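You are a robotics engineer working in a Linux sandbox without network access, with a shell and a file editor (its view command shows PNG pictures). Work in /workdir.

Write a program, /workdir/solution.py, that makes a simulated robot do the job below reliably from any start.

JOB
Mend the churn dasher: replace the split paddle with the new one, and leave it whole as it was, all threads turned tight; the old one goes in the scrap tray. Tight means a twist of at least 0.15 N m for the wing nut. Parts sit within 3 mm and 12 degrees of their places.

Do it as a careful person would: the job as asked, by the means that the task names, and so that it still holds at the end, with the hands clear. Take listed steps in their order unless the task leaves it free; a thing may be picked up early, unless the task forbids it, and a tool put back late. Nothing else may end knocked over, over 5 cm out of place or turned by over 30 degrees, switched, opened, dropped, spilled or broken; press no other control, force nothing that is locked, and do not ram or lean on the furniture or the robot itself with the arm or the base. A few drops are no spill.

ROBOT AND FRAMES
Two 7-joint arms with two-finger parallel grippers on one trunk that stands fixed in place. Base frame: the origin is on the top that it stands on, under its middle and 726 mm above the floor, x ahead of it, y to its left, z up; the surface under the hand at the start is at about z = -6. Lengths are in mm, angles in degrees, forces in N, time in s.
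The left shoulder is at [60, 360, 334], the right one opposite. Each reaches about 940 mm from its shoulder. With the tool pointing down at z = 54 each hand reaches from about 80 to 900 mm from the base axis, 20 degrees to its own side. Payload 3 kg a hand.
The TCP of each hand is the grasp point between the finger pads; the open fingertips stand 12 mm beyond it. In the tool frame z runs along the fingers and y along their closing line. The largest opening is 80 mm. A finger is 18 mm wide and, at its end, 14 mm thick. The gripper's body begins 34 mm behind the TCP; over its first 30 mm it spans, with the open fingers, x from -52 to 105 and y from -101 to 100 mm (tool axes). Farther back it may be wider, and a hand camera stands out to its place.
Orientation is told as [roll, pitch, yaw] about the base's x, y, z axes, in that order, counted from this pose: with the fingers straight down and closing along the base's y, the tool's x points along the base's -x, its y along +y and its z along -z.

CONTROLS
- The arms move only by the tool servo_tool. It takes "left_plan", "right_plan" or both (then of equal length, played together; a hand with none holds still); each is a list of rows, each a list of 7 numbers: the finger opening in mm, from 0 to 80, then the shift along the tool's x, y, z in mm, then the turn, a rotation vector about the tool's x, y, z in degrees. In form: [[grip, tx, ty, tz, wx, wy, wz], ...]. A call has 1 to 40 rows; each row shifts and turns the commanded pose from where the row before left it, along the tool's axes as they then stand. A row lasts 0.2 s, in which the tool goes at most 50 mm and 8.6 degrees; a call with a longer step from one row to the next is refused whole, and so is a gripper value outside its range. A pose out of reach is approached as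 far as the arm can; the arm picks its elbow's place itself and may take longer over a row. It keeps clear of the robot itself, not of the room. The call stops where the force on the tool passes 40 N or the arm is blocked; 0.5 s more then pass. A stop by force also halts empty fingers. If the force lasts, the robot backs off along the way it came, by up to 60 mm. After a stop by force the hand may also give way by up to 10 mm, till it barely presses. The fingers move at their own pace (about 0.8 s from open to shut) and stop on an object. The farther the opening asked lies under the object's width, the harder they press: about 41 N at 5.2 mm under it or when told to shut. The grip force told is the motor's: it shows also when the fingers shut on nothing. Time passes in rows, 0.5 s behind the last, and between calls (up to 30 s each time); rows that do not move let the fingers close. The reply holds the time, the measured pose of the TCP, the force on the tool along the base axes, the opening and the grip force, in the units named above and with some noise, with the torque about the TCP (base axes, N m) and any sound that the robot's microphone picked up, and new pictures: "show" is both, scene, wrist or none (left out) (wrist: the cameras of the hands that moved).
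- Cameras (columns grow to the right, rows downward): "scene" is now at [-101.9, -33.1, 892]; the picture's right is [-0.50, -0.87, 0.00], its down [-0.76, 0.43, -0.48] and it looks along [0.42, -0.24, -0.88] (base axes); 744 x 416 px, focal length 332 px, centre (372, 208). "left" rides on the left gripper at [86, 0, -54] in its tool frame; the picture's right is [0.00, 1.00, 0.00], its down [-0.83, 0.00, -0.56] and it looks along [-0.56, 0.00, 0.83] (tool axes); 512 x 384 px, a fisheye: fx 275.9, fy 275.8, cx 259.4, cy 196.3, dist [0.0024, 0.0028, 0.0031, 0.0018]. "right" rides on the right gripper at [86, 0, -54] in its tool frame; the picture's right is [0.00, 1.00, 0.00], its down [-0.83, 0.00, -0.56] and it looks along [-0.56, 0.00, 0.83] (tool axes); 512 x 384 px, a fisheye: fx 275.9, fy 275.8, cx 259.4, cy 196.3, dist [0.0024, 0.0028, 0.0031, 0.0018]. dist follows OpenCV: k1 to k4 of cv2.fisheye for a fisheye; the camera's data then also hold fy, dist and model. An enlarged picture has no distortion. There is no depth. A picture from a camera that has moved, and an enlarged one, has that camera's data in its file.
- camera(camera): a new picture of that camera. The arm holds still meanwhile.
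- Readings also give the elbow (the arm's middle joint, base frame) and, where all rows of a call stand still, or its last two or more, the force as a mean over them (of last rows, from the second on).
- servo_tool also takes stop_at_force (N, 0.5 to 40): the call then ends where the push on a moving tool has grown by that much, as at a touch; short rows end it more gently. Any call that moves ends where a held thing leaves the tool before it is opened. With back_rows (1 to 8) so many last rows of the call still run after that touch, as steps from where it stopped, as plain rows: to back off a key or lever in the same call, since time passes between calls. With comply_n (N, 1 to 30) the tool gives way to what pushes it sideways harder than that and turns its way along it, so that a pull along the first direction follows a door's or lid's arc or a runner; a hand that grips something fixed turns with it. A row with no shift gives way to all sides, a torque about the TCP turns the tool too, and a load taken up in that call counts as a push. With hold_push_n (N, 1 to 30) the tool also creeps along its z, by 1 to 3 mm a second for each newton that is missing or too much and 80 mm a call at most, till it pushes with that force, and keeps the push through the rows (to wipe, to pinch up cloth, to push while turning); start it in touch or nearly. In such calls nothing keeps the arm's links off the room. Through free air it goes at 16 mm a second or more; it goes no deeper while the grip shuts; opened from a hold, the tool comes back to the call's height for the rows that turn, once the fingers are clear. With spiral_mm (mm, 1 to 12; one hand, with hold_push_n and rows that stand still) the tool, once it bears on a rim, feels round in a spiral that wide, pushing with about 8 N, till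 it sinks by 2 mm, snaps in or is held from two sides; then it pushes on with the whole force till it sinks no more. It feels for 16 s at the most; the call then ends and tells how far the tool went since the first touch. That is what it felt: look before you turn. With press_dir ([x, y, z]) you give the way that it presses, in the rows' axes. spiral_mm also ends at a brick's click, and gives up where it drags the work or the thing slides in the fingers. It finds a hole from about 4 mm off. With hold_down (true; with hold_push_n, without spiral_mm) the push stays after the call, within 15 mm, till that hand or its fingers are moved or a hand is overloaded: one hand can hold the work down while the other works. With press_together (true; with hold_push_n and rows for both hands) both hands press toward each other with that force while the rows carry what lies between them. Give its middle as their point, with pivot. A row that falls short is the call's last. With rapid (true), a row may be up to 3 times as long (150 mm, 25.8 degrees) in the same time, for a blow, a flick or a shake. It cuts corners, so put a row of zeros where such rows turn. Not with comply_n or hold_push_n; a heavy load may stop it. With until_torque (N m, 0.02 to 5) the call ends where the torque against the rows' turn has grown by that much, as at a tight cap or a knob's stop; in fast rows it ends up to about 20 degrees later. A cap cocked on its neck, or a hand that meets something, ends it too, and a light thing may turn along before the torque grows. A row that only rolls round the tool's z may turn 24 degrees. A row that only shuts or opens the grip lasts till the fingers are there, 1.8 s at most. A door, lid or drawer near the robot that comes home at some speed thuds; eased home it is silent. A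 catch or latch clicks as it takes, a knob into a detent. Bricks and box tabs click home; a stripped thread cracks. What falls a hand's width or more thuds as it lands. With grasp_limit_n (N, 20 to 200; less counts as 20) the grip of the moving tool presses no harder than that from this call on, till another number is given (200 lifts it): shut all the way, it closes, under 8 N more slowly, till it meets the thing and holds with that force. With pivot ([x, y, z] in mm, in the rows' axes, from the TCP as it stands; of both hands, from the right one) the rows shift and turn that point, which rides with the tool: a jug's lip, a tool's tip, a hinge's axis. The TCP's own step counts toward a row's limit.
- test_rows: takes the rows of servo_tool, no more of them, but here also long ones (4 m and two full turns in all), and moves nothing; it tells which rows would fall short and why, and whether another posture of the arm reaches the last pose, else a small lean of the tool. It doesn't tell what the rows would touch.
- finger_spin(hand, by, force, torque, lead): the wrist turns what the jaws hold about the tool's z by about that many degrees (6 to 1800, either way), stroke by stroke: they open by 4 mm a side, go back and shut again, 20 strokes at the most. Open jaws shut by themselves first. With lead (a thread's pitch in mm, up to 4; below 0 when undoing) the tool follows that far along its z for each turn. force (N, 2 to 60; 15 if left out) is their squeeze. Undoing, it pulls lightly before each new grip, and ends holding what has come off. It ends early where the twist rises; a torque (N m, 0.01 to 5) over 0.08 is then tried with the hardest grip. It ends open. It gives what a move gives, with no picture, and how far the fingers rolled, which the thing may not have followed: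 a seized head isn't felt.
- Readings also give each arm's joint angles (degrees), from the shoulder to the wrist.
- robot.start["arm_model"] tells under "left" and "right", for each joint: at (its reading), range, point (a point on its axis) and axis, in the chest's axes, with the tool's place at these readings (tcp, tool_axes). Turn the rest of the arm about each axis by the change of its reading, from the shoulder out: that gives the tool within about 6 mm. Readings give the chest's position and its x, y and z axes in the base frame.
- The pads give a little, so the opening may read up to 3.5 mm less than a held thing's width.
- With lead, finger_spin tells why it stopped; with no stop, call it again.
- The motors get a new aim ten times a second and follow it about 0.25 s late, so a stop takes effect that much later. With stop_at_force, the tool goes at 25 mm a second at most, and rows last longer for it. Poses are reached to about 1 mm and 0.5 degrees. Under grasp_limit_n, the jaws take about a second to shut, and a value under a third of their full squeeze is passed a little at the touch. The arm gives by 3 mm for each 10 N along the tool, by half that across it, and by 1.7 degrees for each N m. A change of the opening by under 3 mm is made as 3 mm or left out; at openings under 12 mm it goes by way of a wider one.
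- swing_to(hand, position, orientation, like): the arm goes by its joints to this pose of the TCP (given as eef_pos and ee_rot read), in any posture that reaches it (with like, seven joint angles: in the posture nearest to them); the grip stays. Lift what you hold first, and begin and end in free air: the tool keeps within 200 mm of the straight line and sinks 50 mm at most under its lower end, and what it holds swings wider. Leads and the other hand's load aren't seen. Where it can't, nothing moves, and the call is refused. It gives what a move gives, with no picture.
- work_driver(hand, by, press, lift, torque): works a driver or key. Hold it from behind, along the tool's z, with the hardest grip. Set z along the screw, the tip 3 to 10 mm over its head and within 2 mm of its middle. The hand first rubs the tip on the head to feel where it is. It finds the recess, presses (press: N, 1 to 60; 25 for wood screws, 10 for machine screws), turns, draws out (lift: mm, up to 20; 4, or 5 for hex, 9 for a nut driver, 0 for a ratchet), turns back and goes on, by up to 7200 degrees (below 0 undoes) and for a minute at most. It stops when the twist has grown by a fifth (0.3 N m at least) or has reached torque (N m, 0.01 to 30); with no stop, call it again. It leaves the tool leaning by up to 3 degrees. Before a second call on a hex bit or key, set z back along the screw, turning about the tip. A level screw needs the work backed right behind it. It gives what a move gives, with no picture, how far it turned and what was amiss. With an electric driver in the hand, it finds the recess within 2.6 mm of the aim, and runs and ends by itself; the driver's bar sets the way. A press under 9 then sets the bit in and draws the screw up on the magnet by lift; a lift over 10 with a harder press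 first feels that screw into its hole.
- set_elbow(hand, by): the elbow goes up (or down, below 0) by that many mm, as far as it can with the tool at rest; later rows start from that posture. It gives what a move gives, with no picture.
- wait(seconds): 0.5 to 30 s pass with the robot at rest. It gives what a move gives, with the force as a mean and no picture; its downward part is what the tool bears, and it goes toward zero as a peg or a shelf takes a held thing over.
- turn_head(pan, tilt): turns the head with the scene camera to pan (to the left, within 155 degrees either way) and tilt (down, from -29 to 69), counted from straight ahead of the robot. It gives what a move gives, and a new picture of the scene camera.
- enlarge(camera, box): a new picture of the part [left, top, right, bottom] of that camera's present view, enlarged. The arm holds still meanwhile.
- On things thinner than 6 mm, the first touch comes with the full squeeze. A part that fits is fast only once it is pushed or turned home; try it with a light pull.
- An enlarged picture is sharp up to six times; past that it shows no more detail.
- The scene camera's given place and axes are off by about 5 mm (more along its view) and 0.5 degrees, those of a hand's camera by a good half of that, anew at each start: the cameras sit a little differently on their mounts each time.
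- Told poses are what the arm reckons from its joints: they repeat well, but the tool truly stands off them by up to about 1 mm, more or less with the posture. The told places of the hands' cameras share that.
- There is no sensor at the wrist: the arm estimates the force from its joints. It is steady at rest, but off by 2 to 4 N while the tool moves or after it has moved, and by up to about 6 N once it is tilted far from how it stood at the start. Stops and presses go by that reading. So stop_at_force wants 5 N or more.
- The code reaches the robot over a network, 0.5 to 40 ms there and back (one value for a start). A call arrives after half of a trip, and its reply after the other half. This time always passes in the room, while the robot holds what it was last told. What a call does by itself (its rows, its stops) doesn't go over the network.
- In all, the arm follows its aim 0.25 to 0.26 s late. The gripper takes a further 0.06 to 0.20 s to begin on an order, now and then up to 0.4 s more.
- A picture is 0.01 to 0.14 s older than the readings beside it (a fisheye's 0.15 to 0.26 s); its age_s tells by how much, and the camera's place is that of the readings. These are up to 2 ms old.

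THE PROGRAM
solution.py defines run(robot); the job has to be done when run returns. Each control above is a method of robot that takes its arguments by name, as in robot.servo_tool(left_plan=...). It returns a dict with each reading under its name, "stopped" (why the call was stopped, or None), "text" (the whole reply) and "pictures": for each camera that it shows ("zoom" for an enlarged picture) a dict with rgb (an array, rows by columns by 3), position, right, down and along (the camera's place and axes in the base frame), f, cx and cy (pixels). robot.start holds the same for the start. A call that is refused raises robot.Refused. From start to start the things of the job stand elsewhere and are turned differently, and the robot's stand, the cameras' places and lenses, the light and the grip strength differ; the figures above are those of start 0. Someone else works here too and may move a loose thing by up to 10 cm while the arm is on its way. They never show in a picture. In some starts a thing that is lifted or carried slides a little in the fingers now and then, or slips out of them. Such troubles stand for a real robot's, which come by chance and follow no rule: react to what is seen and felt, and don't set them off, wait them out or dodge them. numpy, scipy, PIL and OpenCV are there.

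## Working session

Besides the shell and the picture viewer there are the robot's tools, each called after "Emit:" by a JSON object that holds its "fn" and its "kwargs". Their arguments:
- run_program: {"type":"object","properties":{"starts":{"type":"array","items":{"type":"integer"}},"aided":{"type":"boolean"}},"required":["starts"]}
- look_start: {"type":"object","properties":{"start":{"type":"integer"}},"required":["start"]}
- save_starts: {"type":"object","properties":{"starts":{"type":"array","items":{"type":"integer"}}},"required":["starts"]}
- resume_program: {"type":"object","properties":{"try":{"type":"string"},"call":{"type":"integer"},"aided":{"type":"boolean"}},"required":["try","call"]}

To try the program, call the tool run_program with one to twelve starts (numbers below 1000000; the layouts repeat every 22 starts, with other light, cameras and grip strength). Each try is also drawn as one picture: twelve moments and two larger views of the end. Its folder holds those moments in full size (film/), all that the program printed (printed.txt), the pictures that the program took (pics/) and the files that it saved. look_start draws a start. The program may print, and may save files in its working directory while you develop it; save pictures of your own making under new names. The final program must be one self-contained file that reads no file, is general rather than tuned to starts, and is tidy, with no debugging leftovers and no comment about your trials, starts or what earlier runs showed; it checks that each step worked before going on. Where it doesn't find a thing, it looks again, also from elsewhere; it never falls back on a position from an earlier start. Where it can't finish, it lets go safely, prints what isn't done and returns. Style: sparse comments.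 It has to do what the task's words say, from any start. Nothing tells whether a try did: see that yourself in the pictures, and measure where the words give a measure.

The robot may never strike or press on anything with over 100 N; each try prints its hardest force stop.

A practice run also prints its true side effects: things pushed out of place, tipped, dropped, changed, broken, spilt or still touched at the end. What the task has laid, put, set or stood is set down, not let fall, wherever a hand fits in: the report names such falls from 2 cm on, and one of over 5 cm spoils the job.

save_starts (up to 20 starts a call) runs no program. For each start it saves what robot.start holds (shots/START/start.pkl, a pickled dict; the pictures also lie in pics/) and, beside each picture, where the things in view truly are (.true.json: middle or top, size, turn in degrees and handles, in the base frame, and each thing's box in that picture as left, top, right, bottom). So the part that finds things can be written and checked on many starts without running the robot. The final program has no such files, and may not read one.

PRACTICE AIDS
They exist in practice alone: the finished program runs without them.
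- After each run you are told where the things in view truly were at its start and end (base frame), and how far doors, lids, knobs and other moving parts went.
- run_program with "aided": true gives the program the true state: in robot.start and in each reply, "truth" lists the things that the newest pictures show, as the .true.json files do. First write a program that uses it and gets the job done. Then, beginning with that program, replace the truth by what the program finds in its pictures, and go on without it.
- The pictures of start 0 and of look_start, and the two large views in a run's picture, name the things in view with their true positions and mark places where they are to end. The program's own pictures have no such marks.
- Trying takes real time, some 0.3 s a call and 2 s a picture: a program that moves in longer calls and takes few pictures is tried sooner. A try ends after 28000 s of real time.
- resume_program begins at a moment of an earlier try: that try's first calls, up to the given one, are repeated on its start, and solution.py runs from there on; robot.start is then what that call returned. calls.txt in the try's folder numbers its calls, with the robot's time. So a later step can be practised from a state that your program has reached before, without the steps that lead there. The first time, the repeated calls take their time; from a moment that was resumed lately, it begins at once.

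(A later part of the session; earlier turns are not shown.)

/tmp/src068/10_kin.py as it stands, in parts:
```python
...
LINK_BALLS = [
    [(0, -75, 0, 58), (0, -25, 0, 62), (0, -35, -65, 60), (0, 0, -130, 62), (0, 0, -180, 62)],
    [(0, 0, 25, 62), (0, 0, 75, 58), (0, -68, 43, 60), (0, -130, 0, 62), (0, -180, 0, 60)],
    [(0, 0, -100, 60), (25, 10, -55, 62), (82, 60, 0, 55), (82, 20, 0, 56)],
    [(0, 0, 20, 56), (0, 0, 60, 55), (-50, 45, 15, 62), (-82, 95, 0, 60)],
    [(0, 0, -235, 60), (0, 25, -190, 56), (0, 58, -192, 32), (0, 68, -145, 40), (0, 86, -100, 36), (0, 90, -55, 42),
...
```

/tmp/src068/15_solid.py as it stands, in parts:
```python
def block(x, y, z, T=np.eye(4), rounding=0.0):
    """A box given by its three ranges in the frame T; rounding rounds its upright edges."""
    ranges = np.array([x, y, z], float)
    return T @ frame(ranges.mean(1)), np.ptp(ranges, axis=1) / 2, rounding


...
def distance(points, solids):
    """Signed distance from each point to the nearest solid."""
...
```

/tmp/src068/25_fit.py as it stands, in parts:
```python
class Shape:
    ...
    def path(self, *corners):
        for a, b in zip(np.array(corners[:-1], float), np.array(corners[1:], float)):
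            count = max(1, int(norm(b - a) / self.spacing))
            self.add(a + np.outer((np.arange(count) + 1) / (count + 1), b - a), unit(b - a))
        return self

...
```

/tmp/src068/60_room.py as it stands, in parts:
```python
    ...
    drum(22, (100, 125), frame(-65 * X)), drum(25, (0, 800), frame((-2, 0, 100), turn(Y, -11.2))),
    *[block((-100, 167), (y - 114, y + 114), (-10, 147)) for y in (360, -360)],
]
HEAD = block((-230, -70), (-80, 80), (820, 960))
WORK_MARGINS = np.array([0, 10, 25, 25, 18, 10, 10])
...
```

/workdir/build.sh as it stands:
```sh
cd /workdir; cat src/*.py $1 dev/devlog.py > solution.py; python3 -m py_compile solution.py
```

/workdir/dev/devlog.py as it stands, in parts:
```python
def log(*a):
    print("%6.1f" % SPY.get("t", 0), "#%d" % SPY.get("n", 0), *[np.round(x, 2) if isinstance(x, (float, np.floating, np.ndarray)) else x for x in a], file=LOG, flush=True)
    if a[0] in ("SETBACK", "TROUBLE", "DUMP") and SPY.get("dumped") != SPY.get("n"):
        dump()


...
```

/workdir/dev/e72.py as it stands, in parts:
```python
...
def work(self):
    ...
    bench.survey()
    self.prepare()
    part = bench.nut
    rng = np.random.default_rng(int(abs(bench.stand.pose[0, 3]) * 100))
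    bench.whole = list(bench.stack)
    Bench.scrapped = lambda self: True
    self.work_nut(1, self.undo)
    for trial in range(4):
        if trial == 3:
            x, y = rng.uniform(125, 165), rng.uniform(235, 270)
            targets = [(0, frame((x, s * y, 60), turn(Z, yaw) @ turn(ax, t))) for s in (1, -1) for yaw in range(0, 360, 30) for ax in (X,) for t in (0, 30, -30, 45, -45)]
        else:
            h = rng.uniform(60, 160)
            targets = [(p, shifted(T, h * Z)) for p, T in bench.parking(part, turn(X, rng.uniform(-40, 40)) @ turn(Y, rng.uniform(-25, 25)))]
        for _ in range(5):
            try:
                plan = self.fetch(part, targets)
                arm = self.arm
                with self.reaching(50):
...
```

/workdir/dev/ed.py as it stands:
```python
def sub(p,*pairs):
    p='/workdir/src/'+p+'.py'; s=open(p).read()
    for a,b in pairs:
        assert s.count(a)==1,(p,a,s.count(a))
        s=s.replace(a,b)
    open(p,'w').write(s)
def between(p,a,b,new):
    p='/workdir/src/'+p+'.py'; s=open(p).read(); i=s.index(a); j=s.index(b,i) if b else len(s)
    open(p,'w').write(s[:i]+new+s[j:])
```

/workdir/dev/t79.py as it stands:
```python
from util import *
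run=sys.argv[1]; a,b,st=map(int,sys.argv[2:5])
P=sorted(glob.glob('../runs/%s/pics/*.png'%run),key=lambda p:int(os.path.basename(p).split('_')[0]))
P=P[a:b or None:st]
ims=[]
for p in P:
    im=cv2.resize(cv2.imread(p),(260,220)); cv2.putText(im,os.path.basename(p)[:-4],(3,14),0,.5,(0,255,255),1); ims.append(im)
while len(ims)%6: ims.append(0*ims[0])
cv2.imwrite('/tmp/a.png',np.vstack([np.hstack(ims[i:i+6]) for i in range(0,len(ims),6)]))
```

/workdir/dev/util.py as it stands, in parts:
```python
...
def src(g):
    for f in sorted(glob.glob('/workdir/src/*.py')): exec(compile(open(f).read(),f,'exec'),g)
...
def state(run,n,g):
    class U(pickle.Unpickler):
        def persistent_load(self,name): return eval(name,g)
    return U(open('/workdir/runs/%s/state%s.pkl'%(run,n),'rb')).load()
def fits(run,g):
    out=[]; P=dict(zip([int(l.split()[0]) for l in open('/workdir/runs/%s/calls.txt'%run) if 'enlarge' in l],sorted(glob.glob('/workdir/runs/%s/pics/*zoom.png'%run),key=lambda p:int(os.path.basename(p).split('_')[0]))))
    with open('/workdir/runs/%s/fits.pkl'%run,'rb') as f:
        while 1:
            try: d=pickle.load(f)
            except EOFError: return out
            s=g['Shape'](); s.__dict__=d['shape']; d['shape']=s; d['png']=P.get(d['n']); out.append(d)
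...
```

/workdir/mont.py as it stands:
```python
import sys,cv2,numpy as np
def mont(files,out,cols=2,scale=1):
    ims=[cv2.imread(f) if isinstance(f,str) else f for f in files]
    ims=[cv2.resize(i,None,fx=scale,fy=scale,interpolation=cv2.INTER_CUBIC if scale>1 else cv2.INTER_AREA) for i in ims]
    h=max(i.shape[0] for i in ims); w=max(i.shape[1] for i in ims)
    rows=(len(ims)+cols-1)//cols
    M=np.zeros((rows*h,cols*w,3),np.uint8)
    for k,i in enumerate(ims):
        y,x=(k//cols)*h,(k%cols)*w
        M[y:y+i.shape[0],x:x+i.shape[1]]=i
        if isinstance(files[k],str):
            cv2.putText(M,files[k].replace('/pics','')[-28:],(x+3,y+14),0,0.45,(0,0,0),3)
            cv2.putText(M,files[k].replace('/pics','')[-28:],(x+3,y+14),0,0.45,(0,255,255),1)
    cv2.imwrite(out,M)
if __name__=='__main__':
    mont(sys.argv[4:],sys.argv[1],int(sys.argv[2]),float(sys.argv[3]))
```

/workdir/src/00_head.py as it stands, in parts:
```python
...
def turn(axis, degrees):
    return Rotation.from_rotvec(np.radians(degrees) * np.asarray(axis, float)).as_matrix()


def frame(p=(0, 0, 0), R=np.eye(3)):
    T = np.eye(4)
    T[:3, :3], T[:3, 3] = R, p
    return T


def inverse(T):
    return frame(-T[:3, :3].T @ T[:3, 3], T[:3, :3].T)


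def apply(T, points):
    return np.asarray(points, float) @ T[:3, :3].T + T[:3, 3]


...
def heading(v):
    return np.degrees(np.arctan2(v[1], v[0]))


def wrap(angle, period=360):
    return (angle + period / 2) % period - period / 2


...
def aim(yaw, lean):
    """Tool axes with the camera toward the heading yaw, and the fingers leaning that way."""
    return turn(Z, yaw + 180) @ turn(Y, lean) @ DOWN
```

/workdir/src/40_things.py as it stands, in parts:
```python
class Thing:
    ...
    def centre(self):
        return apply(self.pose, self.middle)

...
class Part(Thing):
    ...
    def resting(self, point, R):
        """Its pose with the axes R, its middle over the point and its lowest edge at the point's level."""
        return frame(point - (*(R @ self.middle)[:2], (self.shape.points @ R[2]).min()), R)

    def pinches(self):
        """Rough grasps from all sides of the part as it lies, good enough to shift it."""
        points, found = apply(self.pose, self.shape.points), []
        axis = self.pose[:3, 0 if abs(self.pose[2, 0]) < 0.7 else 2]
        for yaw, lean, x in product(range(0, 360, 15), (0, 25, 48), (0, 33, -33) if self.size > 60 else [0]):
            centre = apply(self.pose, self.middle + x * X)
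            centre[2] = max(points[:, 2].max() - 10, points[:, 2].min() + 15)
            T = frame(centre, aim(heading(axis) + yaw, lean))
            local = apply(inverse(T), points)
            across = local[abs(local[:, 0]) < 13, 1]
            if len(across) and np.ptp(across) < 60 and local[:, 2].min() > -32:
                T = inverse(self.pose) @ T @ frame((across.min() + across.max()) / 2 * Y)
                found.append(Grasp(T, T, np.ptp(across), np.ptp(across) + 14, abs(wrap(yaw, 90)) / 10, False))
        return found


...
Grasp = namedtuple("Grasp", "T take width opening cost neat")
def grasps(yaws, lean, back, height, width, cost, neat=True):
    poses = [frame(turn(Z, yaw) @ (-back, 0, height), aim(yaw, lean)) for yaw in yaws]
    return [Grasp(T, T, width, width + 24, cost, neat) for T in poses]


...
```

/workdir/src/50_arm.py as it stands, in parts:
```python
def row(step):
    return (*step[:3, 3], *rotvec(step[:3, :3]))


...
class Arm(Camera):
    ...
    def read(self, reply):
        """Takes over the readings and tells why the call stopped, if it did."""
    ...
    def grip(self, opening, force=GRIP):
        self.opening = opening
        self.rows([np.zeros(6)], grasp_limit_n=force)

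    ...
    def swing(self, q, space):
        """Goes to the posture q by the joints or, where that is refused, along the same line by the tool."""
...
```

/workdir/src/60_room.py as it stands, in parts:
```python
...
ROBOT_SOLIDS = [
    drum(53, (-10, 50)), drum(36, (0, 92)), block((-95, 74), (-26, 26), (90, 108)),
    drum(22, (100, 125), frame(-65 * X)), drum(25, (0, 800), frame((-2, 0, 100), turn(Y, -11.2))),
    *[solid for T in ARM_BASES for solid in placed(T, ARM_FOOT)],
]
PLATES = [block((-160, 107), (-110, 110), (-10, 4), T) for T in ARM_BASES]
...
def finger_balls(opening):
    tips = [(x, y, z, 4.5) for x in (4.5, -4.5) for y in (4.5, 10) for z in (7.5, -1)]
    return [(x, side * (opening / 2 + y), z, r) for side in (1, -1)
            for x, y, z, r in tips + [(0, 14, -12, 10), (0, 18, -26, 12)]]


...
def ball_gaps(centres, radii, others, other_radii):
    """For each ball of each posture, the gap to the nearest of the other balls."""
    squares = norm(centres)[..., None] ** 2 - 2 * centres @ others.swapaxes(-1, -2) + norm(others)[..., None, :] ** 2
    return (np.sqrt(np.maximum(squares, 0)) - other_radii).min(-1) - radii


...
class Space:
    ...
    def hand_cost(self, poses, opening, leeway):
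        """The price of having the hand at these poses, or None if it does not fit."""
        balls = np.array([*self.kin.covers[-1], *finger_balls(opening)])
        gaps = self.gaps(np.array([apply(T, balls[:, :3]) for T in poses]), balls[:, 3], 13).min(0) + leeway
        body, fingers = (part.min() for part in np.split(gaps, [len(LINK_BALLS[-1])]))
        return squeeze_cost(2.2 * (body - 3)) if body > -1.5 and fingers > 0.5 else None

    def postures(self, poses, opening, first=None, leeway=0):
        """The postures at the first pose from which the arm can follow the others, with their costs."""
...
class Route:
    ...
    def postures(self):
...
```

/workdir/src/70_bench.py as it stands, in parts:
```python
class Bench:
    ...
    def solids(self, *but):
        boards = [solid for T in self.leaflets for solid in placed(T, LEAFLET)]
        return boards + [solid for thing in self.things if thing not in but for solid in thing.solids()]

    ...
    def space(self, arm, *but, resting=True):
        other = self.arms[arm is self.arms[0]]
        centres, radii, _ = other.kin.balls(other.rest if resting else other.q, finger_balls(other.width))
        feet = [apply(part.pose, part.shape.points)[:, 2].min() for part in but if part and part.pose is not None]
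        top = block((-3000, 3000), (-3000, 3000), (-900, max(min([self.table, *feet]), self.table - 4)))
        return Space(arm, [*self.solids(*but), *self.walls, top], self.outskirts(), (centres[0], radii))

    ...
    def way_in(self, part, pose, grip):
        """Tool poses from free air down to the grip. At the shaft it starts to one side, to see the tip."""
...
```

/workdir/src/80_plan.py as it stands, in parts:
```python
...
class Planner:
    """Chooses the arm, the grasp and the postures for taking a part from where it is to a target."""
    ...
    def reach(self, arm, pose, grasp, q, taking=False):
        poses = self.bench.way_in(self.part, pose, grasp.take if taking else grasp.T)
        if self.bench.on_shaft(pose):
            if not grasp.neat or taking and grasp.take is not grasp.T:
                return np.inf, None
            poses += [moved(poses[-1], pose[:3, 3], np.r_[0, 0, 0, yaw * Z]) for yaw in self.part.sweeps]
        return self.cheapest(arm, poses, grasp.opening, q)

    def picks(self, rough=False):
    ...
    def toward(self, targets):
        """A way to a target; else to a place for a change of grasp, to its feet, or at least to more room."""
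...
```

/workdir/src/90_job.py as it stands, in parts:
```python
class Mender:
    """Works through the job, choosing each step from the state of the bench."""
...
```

```bash
cd /workdir && for s in 17 3; do echo == $s; grep -v truth runs/083_start$s/log.txt | grep -v " swing " | grep -B8 -A4 "STOP.*\(40\|50\) N" | cut -c1-260; done; echo; grep -v truth runs/083_start5/log.txt | grep -v " swing " | grep -A70 "STAGED 3" | cut -c1-260
```

```text
== 17
 191.7 #106 spot wing nut left [192.36  30.93   8.23] [-0.34  0.94  0.  ] 0.6
 196.1 #108 spot wing nut left [-147.3   263.43   14.15] [ 0.    0.71 -0.71] 0.17
 200.2 #110 spot wing nut left [482.79 292.02   8.23] [-0.34  0.94  0.  ] 0.18
 204.2 #112 spot wing nut left [-179.61  292.02   14.15] [ 0.    0.71 -0.71] 0.15
 208.4 #114 spot wing nut left [-240.87 -207.03    8.23] [-0.34  0.94  0.  ] 0.56
 208.4 #114 plan wing nut 6.33 left [-2.4   6.6   9.07] 0.42 [222.62  63.03   8.23]
 223.3 #120 sight wing nut 0.61 [ 0.09 -0.35 -0.58] -0.09
 226.7 #123 sight wing nut 0.56 [ 0.21 -0.14 -0.59] -0.46
 231.5 #127 STOP servo_tool stopped in row 1 (left hand): the force on the tool passed its limit at 40 N (the readings are from after the stop); the commanded pose is now the measured one
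 231.5 #127 gripped 34.8 [ 0.34 -0.66  3.31]
 236.8 #130 SETBACK the wing nut slipped out of the fingers
 239.3 #134 spot wing nut left [185.93  26.99   8.23] [-0.34  0.94  0.  ] 0.67
 251.6 #140 calibrate right 0.85 [1.42 2.65 0.85]
== 3
  96.7 #50 gripped 14.3 [ 0.07  0.02 -0.71]
 102.8 #54 at nut 2.74 [-0.83  0.02  0.49]
 103.9 #55 gripped 14.3 [-0.53 -0.18  0.39]
 109.3 #58 at nut 3.24 [-0.13  0.22 -0.11]
 110.6 #59 gripped 14.3 [-0.13  0.12 -0.11]
 116.7 #63 at nut 3.74 [ 0.07  0.12 -0.11]
 117.8 #64 gripped 14.3 [ 0.17 -0.08 -0.01]
 120.8 #66 pull 1.5 [  0.4  -5.3 -12.1]
 123.5 #68 STOP servo_tool stopped in row 1 (left hand): the force on the tool passed its limit at 50 N (the readings are from after the stop); the commanded pose is now the measured one
 128.3 #71 at nut 4.24 [-0.43  0.72  0.09]
 129.4 #72 gripped 14.3 [0.07 0.22 0.09]
 132.4 #74 pull 0.5 [  2.2 -10.8 -12.9]
 138.4 #80 at nut 4.74 [ 0.67  0.42 -0.11]

 782.3 #412 STAGED 3
 782.3 #412 DUMP
 784.9 #416 spot wing nut right [137.19 241.65   6.36] [0.34 0.94 0.  ] 0.77
 793.5 #422 spot wing nut right [138.02 242.68   6.36] [0.34 0.94 0.  ] 0.6
 793.5 #422 plan wing nut 9.38 right [2.2  6.65 9.83] -0.0 [361.55  45.56   6.36]
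 806.0 #424 REFUSED swing_to it found no way there; nothing moved
 808.3 #425 SETBACK the right arm fell short
 808.3 #425 plan wing nut 10.34 right [2.2  6.65 9.83] -0.0 [361.55  45.56   6.36]
 817.4 #427 REFUSED swing_to it found no way there; nothing moved
 821.2 #428 SETBACK the right arm fell short
 821.2 #428 plan wing nut 11.86 right [2.2  6.65 9.83] -0.0 [361.55  45.56   6.36]
 821.2 #429 REFUSED swing_to it found no way there; nothing moved
 833.3 #430 SETBACK the right arm was stopped on its way
 833.3 #430 plan wing nut 12.27 right [2.2  6.65 9.83] -0.0 [361.55  45.56   6.36]
 833.3 #431 REFUSED swing_to it found no way there; nothing moved
 844.4 #432 SETBACK the right arm was stopped on its way
 844.4 #432 plan wing nut 13.29 right [ 1.68  6.84 10.39] 0.21 [393.08  67.3    6.36]
 860.2 #436 REFUSED swing_to it found no way there; nothing moved
 862.2 #437 SETBACK the right arm fell short
 862.2 #437 plan wing nut 14.27 right [ 4.4   5.85 11.21] -0.0 [361.55  45.56   6.36]
 875.6 #439 REFUSED swing_to it found no way there; nothing moved
 882.9 #440 SETBACK the right arm fell short
 882.9 #440 plan wing nut 14.77 right [2.2  6.65 9.83] -0.0 [361.55  45.56   6.36]
 923.6 #454 REFUSED swing_to it found no way there; nothing moved
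 927.4 #455 SETBACK the right arm fell short
 927.4 #455 plan wing nut 14.31 right [2.2  6.65 9.83] -0.0 [361.55  45.56   6.36]
 927.4 #456 REFUSED swing_to it found no way there; nothing moved
 940.9 #457 SETBACK the right arm fell short
 940.9 #457 plan wing nut 16.81 right [2.2  6.65 9.83] -0.0 [361.55  45.56   6.36]
 940.9 #458 REFUSED swing_to it found no way there; nothing moved
 954.0 #459 SETBACK the right arm fell short
 954.0 #459 plan wing nut 14.34 right [2.2  6.65 9.83] -0.0 [361.55  45.56   6.36]
 984.4 #469 REFUSED swing_to it found no way there; nothing moved
 991.1 #470 SETBACK the right arm fell short
 991.1 #470 plan wing nut 12.67 right [2.2  6.65 9.83] -0.0 [361.55  45.56   6.36]
1002.2 #473 REFUSED swing_to it found no way there; nothing moved
1006.1 #474 SETBACK the right arm was stopped on its way
1006.1 #474 plan wing nut 11.9 right [2.2  6.65 9.83] -0.0 [361.55  45.56   6.36]
1006.1 #475 REFUSED swing_to it found no way there; nothing moved
1020.1 #476 SETBACK the right arm was stopped on its way
1020.1 #476 plan wing nut 12.23 right [2.2  6.65 9.83] -0.0 [361.55  45.56   6.36]
1020.1 #477 REFUSED swing_to it found no way there; nothing moved
1032.2 #478 SETBACK the right arm was stopped on its way
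1032.2 #478 TROUBLE no recovery Traceback (most recent call last):
  File "solution.py", line 1864, in run
    mender.work()
    ~~~~~~~~~~~^^
  File "solution.py", line 1929, in work
    raise Trouble("no recovery")
<run_path>.Trouble: no recovery

1036.2 #480 cpu 551.28
```

```bash
cd /workdir && grep -v truth runs/083_start0/log.txt | grep -v " swing " | grep -A40 "STAGED 1" | cut -c1-220
```

```text
 244.3 #131 STAGED 1
 244.3 #131 DUMP
 246.9 #135 spot wing nut left [ -8.03 144.18   1.63] [0.34 0.94 0.  ] 0.71
 258.9 #141 calibrate right 0.83 [ 4.24  1.29 -2.96]
 267.6 #149 spot wing nut right [ -6.28 143.55   1.63] [0.34 0.94 0.  ] 0.68
 267.6 #149 plan wing nut 16.92 right [ 2.22  6.11 14.  ] -0.34 [210.15  38.12  -3.24]
 319.3 #165 sight wing nut 0.64 [-0.47 -1.01 -0.03] -2.71
 322.7 #168 sight wing nut 0.67 [0.25 0.13 0.12] 1.39
 329.0 #172 STOP servo_tool stopped in row 1 (right hand): the held thing left the tool; the commanded pose is now the measured one
 329.0 #172 gripped 23.7 [-0.23  0.73  6.04]
 355.8 #186 near/far 0.18 0.72
 355.8 #186 held wing nut 0.72 [-5.72 -2.96 -1.58] [-4.01  0.92 10.07]
 361.8 #189 lowered True [-0.68  0.94 -1.53] [-1.  -0.5 -0.6]
 368.8 #195 spot wing nut right [210.26  38.67  -6.37] [0. 0. 1.] 0.63
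 376.8 #200 spot wing nut right [209.76  38.45  -6.37] [0. 0. 1.] 0.63
 376.8 #200 plan wing nut 10.8 left [ 0.  0. 14.] -1.0 [146.72 -92.81 167.13]
 404.5 #210 sight wing nut 0.02 [ 2.42  4.01 -1.41] 4.15
 405.3 #211 SETBACK the wing nut is not where it was
 407.9 #215 spot wing nut left [220.46 -43.81  -6.37] [0. 0. 1.] 0.61
 419.4 #221 spot wing nut left [220.14 -43.76  -6.37] [0. 0. 1.] 0.69
 419.4 #221 SETBACK no hand can bring the wing nut to its place
 430.8 #225 spot wing nut left [220.15 -43.76  -6.37] [0. 0. 1.] 0.7
 439.8 #231 spot wing nut left [220.06 -44.32  -6.37] [0. 0. 1.] 0.65
 439.8 #231 SETBACK no hand can bring the wing nut to its place
 451.6 #235 spot wing nut left [220.04 -44.32  -6.37] [0. 0. 1.] 0.65
 460.5 #241 spot wing nut left [220.12 -43.96  -6.37] [0. 0. 1.] 0.69
 460.5 #241 SETBACK no hand can bring the wing nut to its place
 471.9 #245 spot wing nut left [220.04 -43.92  -6.37] [0. 0. 1.] 0.69
 480.7 #251 spot wing nut left [220.16 -44.    -6.37] [0. 0. 1.] 0.7
 480.7 #251 SETBACK no hand can bring the wing nut to its place
 491.8 #255 spot wing nut left [220.08 -43.87  -6.37] [0. 0. 1.] 0.68
 500.9 #261 spot wing nut left [220.2  -43.88  -6.37] [0. 0. 1.] 0.69
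 500.9 #261 SETBACK no hand can bring the wing nut to its place
 512.0 #265 spot wing nut left [220.2  -43.86  -6.37] [0. 0. 1.] 0.7
 521.4 #271 spot wing nut left [220.54 -44.48  -6.37] [0. 0. 1.] 0.67
 521.4 #271 SETBACK no hand can bring the wing nut to its place
 521.4 #271 TROUBLE no recovery Traceback (most recent call last):
  File "solution.py", line 1864, in run
    mender.work()
    ~~~~~~~~~~~^^
  File "solution.py", line 1929, in work
```

```bash
cd /workdir/dev && cat > t84.py <<'EOF'
from util import *
src(globals())
m=state('083_start0',221,globals()); b=m.bench; part=b.nut
part.pose=max([d for d in fits('083_start0',globals()) if 219<=d['n']<=221],key=lambda d:d['out'][1])['out'][0]
print(part.pose.round(2),b.table,[(t.name,t.pose is not None and t.centre().round()) for t in b.things])
P=Planner(b,part)
for r in (0,1): print([(round(float(p.cost),1),p.arm.name,p.grasp.T[2,2].round(2)) for p in P.picks(r)[:12]])
for g in part.pinches():
    poses=b.way_in(part,part.pose,g.take)
    c=[P.spaces[a].hand_cost(poses,g.opening,0) for a in b.arms]
    if any(x is not None for x in c): print(round(heading(poses[0][:3,0])),poses[0][2,2].round(2),g.opening.round(),c,[len(P.spaces[a].postures(poses,g.opening)[0]) for a in b.arms])
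t=[(0, b.stand.pose @ part.seat @ spin) for spin in part.turns]
print(P.toward(t))
print([(a.name,min(P.reach(a,x,part.grasps[0],a.q)[0] for _,x in t)) for a in b.arms],[a.rest for a in b.arms])
EOF
python3 t84.py; sed -n 60,72p ../runs/083_start3/calls.txt | cut -c1-300
```

```text
[[  0.83  -0.55   0.   220.14]
 [  0.55   0.83   0.   -43.76]
 [  0.     0.     1.    -6.37]
 [  0.     0.     0.     1.  ]] -6.36862071134113 [('dasher', array([147., -93.,  50.])), ('scrap tray', array([ 519., -421.,   -6.])), ('split paddle', array([147., -93.,  92.])), ('new paddle', array([ 308., -261.,   12.])), ('spacer', array([147., -93., 116.])), ('upper paddle', array([147., -93., 141.])), ('brass collar', array([147., -93., 163.])), ('wing nut', array([220., -44.,   3.]))]
[]
[]
None
[('left', np.float64(2.019355206785304)), ('right', np.float64(9.320686449928386))] [array([ 24., -15.,   0.,  50.,   0., 110.,   0.]), array([ 24., -15.,   0.,  50.,   0., 110.,   0.])]
60 112.7 s servo_tool
61 113.8 s servo_tool
62 116.0 s servo_tool
63 116.7 s servo_tool
64 117.8 s servo_tool
65 119.9 s servo_tool
66 120.8 s servo_tool
67 122.6 s servo_tool
68 123.5 s servo_tool
69 124.6 s servo_tool
70 127.6 s servo_tool
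71 128.3 s servo_tool
72 129.4 s servo_tool
```

```bash
cd /workdir/dev && cat >> t84.py <<'EOF'
S=P.spaces[b.arms[0]]
print(len(part.pinches()),[T[:3,3].round() for T in b.leaflets])
for s in S.solids:
    d=distance(part.centre(),[s])
    if d<80: print(d,s[0][:3,3].round(),s[1])
EOF
python3 t84.py | tail -15; python3 t79.py 083_start0 30 48 1
```

```text
 [  0.     0.     0.     1.  ]] -6.36862071134113 [('dasher', array([147., -93.,  50.])), ('scrap tray', array([ 519., -421.,   -6.])), ('split paddle', array([147., -93.,  92.])), ('new paddle', array([ 308., -261.,   12.])), ('spacer', array([147., -93., 116.])), ('upper paddle', array([147., -93., 141.])), ('brass collar', array([147., -93., 163.])), ('wing nut', array([220., -44.,   3.]))]
[]
[]
None
[('left', np.float64(2.019355206785304)), ('right', np.float64(9.320686449928386))] [array([ 24., -15.,   0.,  50.,   0., 110.,   0.]), array([ 24., -15.,   0.,  50.,   0., 110.,   0.])]
72 [array([ 517., -102.,   -6.])]
54.568027 [ 508. -116.  125.] [225.  162.5  20. ]
58.173046 [521. -96.   2.] [225.  102.5   7.5]
34.92975 [147. -93.   0.] [86.  50.   6.5]
68.92975 [147. -93.   0.] [108.   16.    6.5]
49.92975 [147. -93.  15.] [58. 35. 21.]
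77.93528 [ 178. -119.   20.] [41.  7. 16.]
32.29869 [147. -93.  28.] [56.  56.  34.5]
55.022217 [147. -93.  53.] [58.  58.   4.5]
9.071411 [   0.    0. -453.] [3000.         3000.          446.81568964]
```

```bash
cd /workdir && cp src_bak_082/60_room.py src_bak_082/35_spot.py /tmp/ && cp src/60_room.py /tmp/60_room_tight.py && cp src/35_spot.py /tmp/35_spot_plate.py && cd dev && cat > t85.py <<'EOF'
from util import *
src(globals())
def pinches(self,leans):
        points, found = apply(self.pose, self.shape.points), []
        axis = self.pose[:3, 0 if abs(self.pose[2, 0]) < 0.7 else 2]
        for yaw, lean, x in product(range(0, 360, 15), leans, (0, 33, -33) if self.size > 60 else [0]):
            centre = apply(self.pose, self.middle + x * X)
            centre[2] = max(points[:, 2].max() - 10, points[:, 2].min() + 15)
            T = frame(centre, aim(heading(axis) + yaw, lean))
            local = apply(inverse(T), points)
            across = local[abs(local[:, 0]) < 13, 1]
            if len(across) and np.ptp(across) < 60 and local[:, 2].min() > -32:
                T = inverse(self.pose) @ T @ frame((across.min() + across.max()) / 2 * Y)
                found.append(Grasp(T, T, np.ptp(across), np.ptp(across) + 14, abs(wrap(yaw, 90)) / 10, False))
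        return found
m=state('083_start0',221,globals()); b=m.bench; part=b.nut
part.pose=max([d for d in fits('083_start0',globals()) if 219<=d['n']<=221],key=lambda d:d['out'][1])['out'][0]
LE=(-28,-15,0,12,25,36,48,57)
def ok(P,lean):
    for g in pinches(part,[lean]):
        poses=b.way_in(part,part.pose,g.take)
        for a in b.arms:
            c=P.spaces[a].postures(poses,g.opening)[1]
            if len(c) and c.min()<14: return 1
    return 0
P=Planner(b,part); print([ok(P,l) for l in LE])
rng=np.random.default_rng(0); R=[]
for i in range(90):
    p=b.stand.pose[:3,3]+turn(Z,rng.uniform(0,360))@X*rng.uniform(65,140)
    part.pose=part.resting(p,turn(Z,rng.uniform(0,360))@part.fallen[1])
    if distance(apply(part.pose,part.shape.points),b.solids(part)+ROBOT_SOLIDS+PLATES).min()<1: continue
    P=Planner(b,part); R.append([ok(P,l) for l in LE])
R=np.array(R); print(len(R),R.mean(0).round(2),R.max(1).mean())
from itertools import combinations
print('now',R[:,[2,4,6]].max(1).mean())
for k in (3,4,5): print(sorted([(R[:,list(c)].max(1).mean().round(2),[LE[i] for i in c]) for c in combinations(range(len(LE)),k)])[-3:])
EOF
time python3 t85.py
```

```text
[0, 1, 0, 0, 0, 0, 0, 0]
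50 [0.34 0.46 0.38 0.48 0.3  0.36 0.34 0.  ] 0.7
now 0.56
[(np.float64(0.64), [-15, 12, 48]), (np.float64(0.64), [12, 36, 48]), (np.float64(0.66), [-15, 12, 36])]
[(np.float64(0.68), [-28, 0, 12, 36]), (np.float64(0.68), [0, 12, 36, 48]), (np.float64(0.7), [-15, 12, 36, 48])]
[(np.float64(0.7), [-15, 12, 25, 36, 48]), (np.float64(0.7), [-15, 12, 36, 48, 57]), (np.float64(0.7), [0, 12, 25, 36, 48])]
real	0m25.967s
user	0m25.196s
sys	0m0.129s
```

```bash
cd /workdir && python3 - <<'EOF'
import sys; sys.path.insert(0,'dev')
from ed import *
sub('40_things',("""        for yaw, lean, x in product(range(0, 360, 15), (0, 25, 48), (0, 33, -33) if self.size > 60 else [0]):
""","""        places = (0, 33, -33) if self.size > 60 else [0]
        for yaw, lean, x in product(range(0, 360, 15), (0, 12, -15, 25, 36, 48), places):
"""))
EOF
cat > dev/e73.py <<'EOF'


def work(self):
    bench = self.bench
    for arm in bench.arms:
        for q in ((arm.q + arm.rest) / 2, arm.rest):
            arm.swing(q, bench.space(arm, resting=False))
    arm = bench.arms[1]
    T = frame((300, 100, 330), aim(130, 20))
    qs, costs = bench.space(arm).postures([T], 50)
    self.swing(arm, qs[costs.argmin()])
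    arm.grip(50)
    shown = 0
    for p in ((138, 243, 12), (133, 267, 12), (160, 240, 12), (185, 230, 12), (170, 340, 12), (60, 225, 12)):
        out = []
        for yaw, lean in product((100, 130, 160), (0, 12, 25, 36, 48)):
            G = frame(p, aim(yaw, lean))
            r = bench.robot.test_rows(right_plan=[[50, *map(float, row(inverse(arm.T) @ G))]])
            if shown < 3:
                log(r["text"][:500]); shown += 1
            balls = np.array([*arm.kin.covers[-1], *finger_balls(50)])
            c = apply(G, balls[:, :3]); n = len(LINK_BALLS[-1])
            tight = distance(c, ROBOT_SOLIDS) - balls[:, 3]
            big = distance(c, [block((-100, 167), (246, 474), (-10, 147))]) - balls[:, 3]
            oth = ball_gaps(c[None], balls[:, 3], *bench.space(arm).other_balls)[0]
            log(p, yaw, lean, "body %.0f/%.0f fing %.0f/%.0f links %.0f" % (tight[:n].min(), big[:n].min(), tight[n:].min(), big[n:].min(), oth.min()), r["text"][:150].replace("\n", " "))
Mender.work = work
EOF
sh build.sh dev/e73.py
```

```text
(no output)
```

Emit:
{"fn": "run_program", "kwargs": {"starts": [17], "aided": true}}

```text
start 17: the program ran to its end; ended at 17 s after 99 calls; force stops 0; side effects: none; picture: runs/084_start17/film.png
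truly, at the start (base frame, mm): paddle middle [285.0, -162.0, 18.0], turned 124.0 degrees; spacer middle [124.0, -99.0, 123.0], turned -39.0 degrees; paddle middle [124.0, -99.0, 148.0], turned 51.0 degrees; brass collar middle [124.0, -99.0, 170.0], turned -39.0 degrees; wing nut middle [124.0, -99.0, 184.0], turned -39.0 degrees; split paddle middle [124.0, -99.0, 98.0], turned -39.0 degrees; dash scrap top [547.0, -372.0, 4.0], turned -53.0 degrees; leaflet middle [552.0, 10.0, 133.0], turned -39.0 degrees
truly, at the end (base frame, mm): paddle middle [285.0, -162.0, 18.0], turned 124.0 degrees; paddle middle [124.0, -99.0, 148.0], turned 51.0 degrees; brass collar middle [124.0, -99.0, 170.0], turned -39.0 degrees; wing nut middle [124.0, -99.0, 184.0], turned -39.0 degrees; split paddle middle [124.0, -99.0, 98.0], turned -39.0 degrees; dash scrap top [547.0, -372.0, 4.0], turned -53.0 degrees
The dasher is mended and the split paddle is in the scrap tray.
```

```bash
cd /workdir && f=$(ls -d runs/084*)/log.txt; grep -v " swing " $f | head -8 | cut -c1-520; grep body $f | cut -c12-125 | awk 'NR%1==0' | sed 's/nothing moved//' | head -95
```

```text
  12.7 #8 right hand would fall short: row 1 (row 1: the arm would meet the other arm; short by 101.0 mm and 9.0 degrees; no clear posture reaches the last pose from here)
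  12.7 #8 (138, 243, 12) 100 0 body -30/-65 fing 15/-5 links 22 right hand would fall short: row 1 (row 1: the arm would meet the other arm; short by 101.0 mm and 9.0 degrees; no clear posture reaches the last pose
  12.7 #9 right hand would fall short: row 1 (row 1: the arm would meet the robot's body; short by 84.0 mm and 7.0 degrees; no clear posture reaches the last pose from here)
  12.7 #9 (138, 243, 12) 100 12 body -20/-62 fing 19/-5 links 16 right hand would fall short: row 1 (row 1: the arm would meet the robot's body; short by 84.0 mm and 7.0 degrees; no clear posture reaches the last po
  12.7 #10 right hand would fall short: row 1 (row 1: the arm would meet the robot's body; short by 62.0 mm and 5.0 degrees; no clear posture reaches the last pose from here; it does with the tool turned by [17.0, 23.0, 9.0] degrees about the base axes)
  12.7 #10 (138, 243, 12) 100 25 body -5/-59 fing 18/-6 links 21 right hand would fall short: row 1 (row 1: the arm would meet the robot's body; short by 62.0 mm and 5.0 degrees; no clear posture reaches the last po
  12.7 #11 (138, 243, 12) 100 36 body 10/-50 fing 17/-6 links 32 right hand would fall short: row 1 (row 1: the arm would meet the robot's body; short by 33.0 mm and 3.0 degrees; no clear posture reaches the last po
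  12.7 #12 (138, 243, 12) 100 48 body 30/-32 fing 17/-6 links 49 every row is in reach
138, 243, 12) 100 0 body -30/-65 fing 15/-5 links 22 right hand would fall short: row 1 (row 1: the arm would meet
ight hand would fall short: row 1 (row 1: the arm would meet the robot's body; short by 84.0 mm and 7.0 degrees; n
138, 243, 12) 100 12 body -20/-62 fing 19/-5 links 16 right hand would fall short: row 1 (row 1: the arm would mee
right hand would fall short: row 1 (row 1: the arm would meet the robot's body; short by 62.0 mm and 5.0 degrees; 
(138, 243, 12) 100 25 body -5/-59 fing 18/-6 links 21 right hand would fall short: row 1 (row 1: the arm would mee
(138, 243, 12) 100 36 body 10/-50 fing 17/-6 links 32 right hand would fall short: row 1 (row 1: the arm would mee
(138, 243, 12) 100 48 body 30/-32 fing 17/-6 links 49 every row is in reach
(138, 243, 12) 130 0 body -47/-87 fing 37/-14 links 12 right hand would fall short: row 1 (row 1: the arm would me
(138, 243, 12) 130 12 body -32/-74 fing 36/-15 links 7 right hand would fall short: row 1 (row 1: the arm would me
(138, 243, 12) 130 25 body -13/-59 fing 34/-16 links 14 right hand would fall short: row 1 (row 1: the arm would m
(138, 243, 12) 130 36 body 7/-46 fing 33/-16 links 28 right hand would fall short: row 1 (row 1: the arm would mee
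(138, 243, 12) 130 48 body 29/-28 fing 33/-16 links 48 every row is in reach
(138, 243, 12) 160 0 body -18/-48 fing 31/-28 links 29 right hand would fall short: row 1 (row 1: the arm would me
(138, 243, 12) 160 12 body -13/-43 fing 36/-27 links 28 right hand would fall short: row 1 (row 1: the arm would m
(138, 243, 12) 160 25 body -6/-36 fing 35/-27 links 29 right hand would fall short: row 1 (row 1: the arm would me
(138, 243, 12) 160 36 body 11/-30 fing 34/-26 links 37 right hand would fall short: row 1 (row 1: the arm would me
(138, 243, 12) 160 48 body 32/-22 fing 34/-26 links 51 every row is in reach
(133, 267, 12) 100 0 body -40/-70 fing -9/-26 links 7 right hand would fall short: row 1 (row 1: the arm would mee
(133, 267, 12) 100 12 body -35/-67 fing -4/-25 links 5 right hand would fall short: row 1 (row 1: the arm would me
(133, 267, 12) 100 25 body -24/-59 fing -1/-24 links 5 right hand would fall short: row 1 (row 1: the arm would me
(133, 267, 12) 100 36 body -10/-50 fing 1/-23 links 13 right hand would fall short: row 1 (row 1: the arm would me
(133, 267, 12) 100 48 body 8/-44 fing 3/-25 links 28 right hand would fall short: row 1 (row 1: the arm would meet
(133, 267, 12) 130 0 body -71/-92 fing 13/-19 links 1 right hand would fall short: row 1 (row 1: the arm would mee
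(133, 267, 12) 130 12 body -56/-74 fing 14/-20 links -8 right hand would fall short: row 1 (row 1: the arm would m
(133, 267, 12) 130 25 body -35/-59 fing 13/-21 links -5 right hand would fall short: row 1 (row 1: the arm would m
(133, 267, 12) 130 36 body -16/-50 fing 12/-21 links 7 right hand would fall short: row 1 (row 1: the arm would me
(133, 267, 12) 130 48 body 6/-44 fing 12/-21 links 26 right hand would fall short: row 1 (row 1: the arm would mee
(133, 267, 12) 160 0 body -42/-72 fing 13/-31 links 7 right hand would fall short: row 1 (row 1: the arm would mee
(133, 267, 12) 160 12 body -37/-67 fing 17/-28 links 9 right hand would fall short: row 1 (row 1: the arm would me
(133, 267, 12) 160 25 body -21/-59 fing 16/-29 links 7 right hand would fall short: row 1 (row 1: the arm would me
(133, 267, 12) 160 36 body -8/-50 fing 15/-30 links 14 right hand would fall short: row 1 (row 1: the arm would me
(133, 267, 12) 160 48 body 9/-44 fing 14/-31 links 29 right hand would fall short: row 1 (row 1: the arm would mee
(160, 240, 12) 100 0 body -8/-44 fing 29/1 links 37 right hand would fall short: row 1 (row 1: the arm would meet 
(160, 240, 12) 100 12 body 0/-40 fing 34/1 links 33 right hand would fall short: row 1 (row 1: the arm would meet 
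(160, 240, 12) 100 25 body 14/-37 fing 37/-1 links 38 right hand would fall short: row 1 (row 1: the arm would mee
(160, 240, 12) 100 36 body 28/-33 fing 36/-1 links 49 every row is in reach
(160, 240, 12) 100 48 body 47/-29 fing 36/-2 links 65 every row is in reach
(160, 240, 12) 130 0 body -33/-84 fing 50/8 links 20 right hand would fall short: row 1 (row 1: the arm would meet
(160, 240, 12) 130 12 body -18/-73 fing 52/7 links 18 right hand would fall short: row 1 (row 1: the arm would mee
(160, 240, 12) 130 25 body 2/-57 fing 51/6 links 28 right hand would fall short: row 1 (row 1: the arm would meet 
(160, 240, 12) 130 36 body 22/-43 fing 50/6 links 42 every row is in reach
(160, 240, 12) 130 48 body 44/-25 fing 50/6 links 63 every row is in reach
(160, 240, 12) 160 0 body -15/-45 fing 51/-6 links 38 right hand would fall short: row 1 (row 1: the arm would mee
(160, 240, 12) 160 12 body -8/-40 fing 55/-7 links 33 right hand would fall short: row 1 (row 1: the arm would mee
(160, 240, 12) 160 25 body 11/-33 fing 53/-8 links 38 right hand would fall short: row 1 (row 1: the arm would mee
(160, 240, 12) 160 36 body 28/-27 fing 53/-9 links 49 every row is in reach
(160, 240, 12) 160 48 body 47/-19 fing 52/-9 links 65 every row is in reach
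(185, 230, 12) 100 0 body 19/-26 fing 55/11 links 58 right hand would fall short: row 1 (row 1: the arm would meet
(185, 230, 12) 100 12 body 27/-15 fing 59/11 links 56 right hand would fall short: row 1 (row 1: the arm would mee
(185, 230, 12) 100 25 body 40/-12 fing 63/9 links 63 every row is in reach
(185, 230, 12) 100 36 body 54/-8 fing 63/9 links 73 every row is in reach
(185, 230, 12) 100 48 body 65/-4 fing 63/8 links 89 every row is in reach
(185, 230, 12) 130 0 body -8/-61 fing 75/27 links 37 right hand would fall short: row 1 (row 1: the arm would meet
(185, 230, 12) 130 12 body 7/-51 fing 78/26 links 39 right hand would fall short: row 1 (row 1: the arm would meet
(185, 230, 12) 130 25 body 27/-38 fing 77/25 links 50 every row is in reach
(185, 230, 12) 130 36 body 46/-26 fing 76/24 links 66 every row is in reach
(185, 230, 12) 130 48 body 69/-10 fing 75/24 links 87 every row is in reach
(185, 230, 12) 160 0 body 4/-35 fing 77/19 links 50 right hand would fall short: row 1 (row 1: the arm would meet 
(185, 230, 12) 160 12 body 18/-30 fing 81/18 links 50 right hand would fall short: row 1 (row 1: the arm would mee
(185, 230, 12) 160 25 body 35/-23 fing 79/17 links 58 every row is in reach
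(185, 230, 12) 160 36 body 51/-17 fing 79/16 links 70 every row is in reach
(185, 230, 12) 160 48 body 70/-8 fing 78/16 links 88 every row is in reach
(170, 340, 12) 100 0 body -56/-94 fing -16/-51 links -34 right hand would fall short: row 1 (row 1: the arm would 
(170, 340, 12) 100 12 body -44/-90 fing -13/-50 links -13 right hand would fall short: row 1 (row 1: the arm would
(170, 340, 12) 100 25 body -34/-79 fing -10/-49 links 12 right hand would fall short: row 1 (row 1: the arm would 
(170, 340, 12) 100 36 body -26/-72 fing -7/-49 links 29 right hand would fall short: row 1 (row 1: the arm would m
(170, 340, 12) 100 48 body -19/-67 fing -6/-48 links 30 right hand would fall short: row 1 (row 1: the arm would m
(170, 340, 12) 130 0 body -25/-76 fing 2/-42 links -4 right hand would fall short: row 1 (row 1: the arm would mee
(170, 340, 12) 130 12 body -25/-66 fing 6/-38 links 12 right hand would fall short: row 1 (row 1: the arm would me
(170, 340, 12) 130 25 body -20/-53 fing 5/-35 links 8 right hand would fall short: row 1 (row 1: the arm would mee
(170, 340, 12) 130 36 body -11/-45 fing 5/-32 links 12 right hand would fall short: row 1 (row 1: the arm would me
(170, 340, 12) 130 48 body 4/-40 fing 4/-31 links 24 right hand would fall short: row 1 (row 1: the arm would meet
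(170, 340, 12) 160 0 body -71/-92 fing 24/-24 links 0 right hand would fall short: row 1 (row 1: the arm would mee
(170, 340, 12) 160 12 body -59/-74 fing 23/-19 links -10 right hand would fall short: row 1 (row 1: the arm would 
(170, 340, 12) 160 25 body -40/-59 fing 22/-20 links -9 right hand would fall short: row 1 (row 1: the arm would m
(170, 340, 12) 160 36 body -22/-50 fing 21/-21 links 2 right hand would fall short: row 1 (row 1: the arm would me
(170, 340, 12) 160 48 body 0/-31 fing 21/-22 links 20 right hand would fall short: row 1 (row 1: the arm would mee
(60, 225, 12) 100 0 body -56/-90 fing 20/2 links 10 right hand would fall short: row 1 (row 1: the arm would meet 
(60, 225, 12) 100 12 body -45/-74 fing 20/5 links 4 right hand would fall short: row 1 (row 1: the arm would meet 
(60, 225, 12) 100 25 body -25/-55 fing 19/3 links 10 right hand would fall short: row 1 (row 1: the arm would meet
(60, 225, 12) 100 36 body -6/-36 fing 18/2 links 23 right hand would fall short: row 1 (row 1: the arm would meet 
(60, 225, 12) 100 48 body 16/-14 fing 18/2 links 43 every row is in reach
(60, 225, 12) 130 0 body -39/-69 fing -2/-19 links 23 right hand would fall short: row 1 (row 1: the arm would mee
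(60, 225, 12) 130 12 body -28/-58 fing 3/-14 links 28 right hand would fall short: row 1 (row 1: the arm would mee
(60, 225, 12) 130 25 body -12/-42 fing 3/-12 links 27 right hand would fall short: row 1 (row 1: the arm would mee
(60, 225, 12) 130 36 body 2/-31 fing 3/-12 links 33 right hand would fall short: row 1 (row 1: the arm would meet 
(60, 225, 12) 130 48 body 20/-25 fing 2/-13 links 46 every row is in reach
(60, 225, 12) 160 0 body -36/-79 fing -14/-31 links 6 right hand would fall short: row 1 (row 1: the arm would mee
(60, 225, 12) 160 12 body -27/-75 fing -15/-30 links 16 right hand would fall short: row 1 (row 1: the arm would m
(60, 225, 12) 160 25 body -18/-72 fing -13/-28 links 30 right hand would fall short: row 1 (row 1: the arm would m
(60, 225, 12) 160 36 body -11/-69 fing -11/-26 links 43 right hand would fall short: row 1 (row 1: the arm would m
(60, 225, 12) 160 48 body -4/-64 fing -8/-25 links 53 right hand would fall short: row 1 (row 1: the arm would mee
```

```bash
cd /workdir && cp src_bak_082/60_room.py src/ && python3 - <<'EOF'
import sys; sys.path.insert(0,'dev')
from ed import *
sub('60_room',("""    *[block((-100, 167), (y - 114, y + 114), (-10, 147)) for y in (360, -360)],
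]
""","""    *[block((-140, 167), (y - 114, y + 114), (-10, 155), rounding=100) for y in (360, -360)],
]
PLATES = [block((-100, 167), (y - 110, y + 110), (-10, 4)) for y in (360, -360)]
"""))
s=open('dev/e72.py').read()
s=s.replace("""            x, y = rng.uniform(125, 165), rng.uniform(235, 270)
""","""            x, y, _ = (60, 360, 0) + turn(Z, rng.uniform(-70, -25)) @ X * rng.uniform(150, 175)
""").replace("for t in (0, 30, -30, 45, -45)","for t in (-30, -45, -55, 30, 45)").replace("for ax in (X,)","for ax in (Y,)").replace("trial == 3","trial % 2 == 0").replace("* 100))","* 100) + 1)")
open('dev/e72.py','w').write(s)
EOF
sh build.sh dev/e72.py
```

```text
(no output)
```

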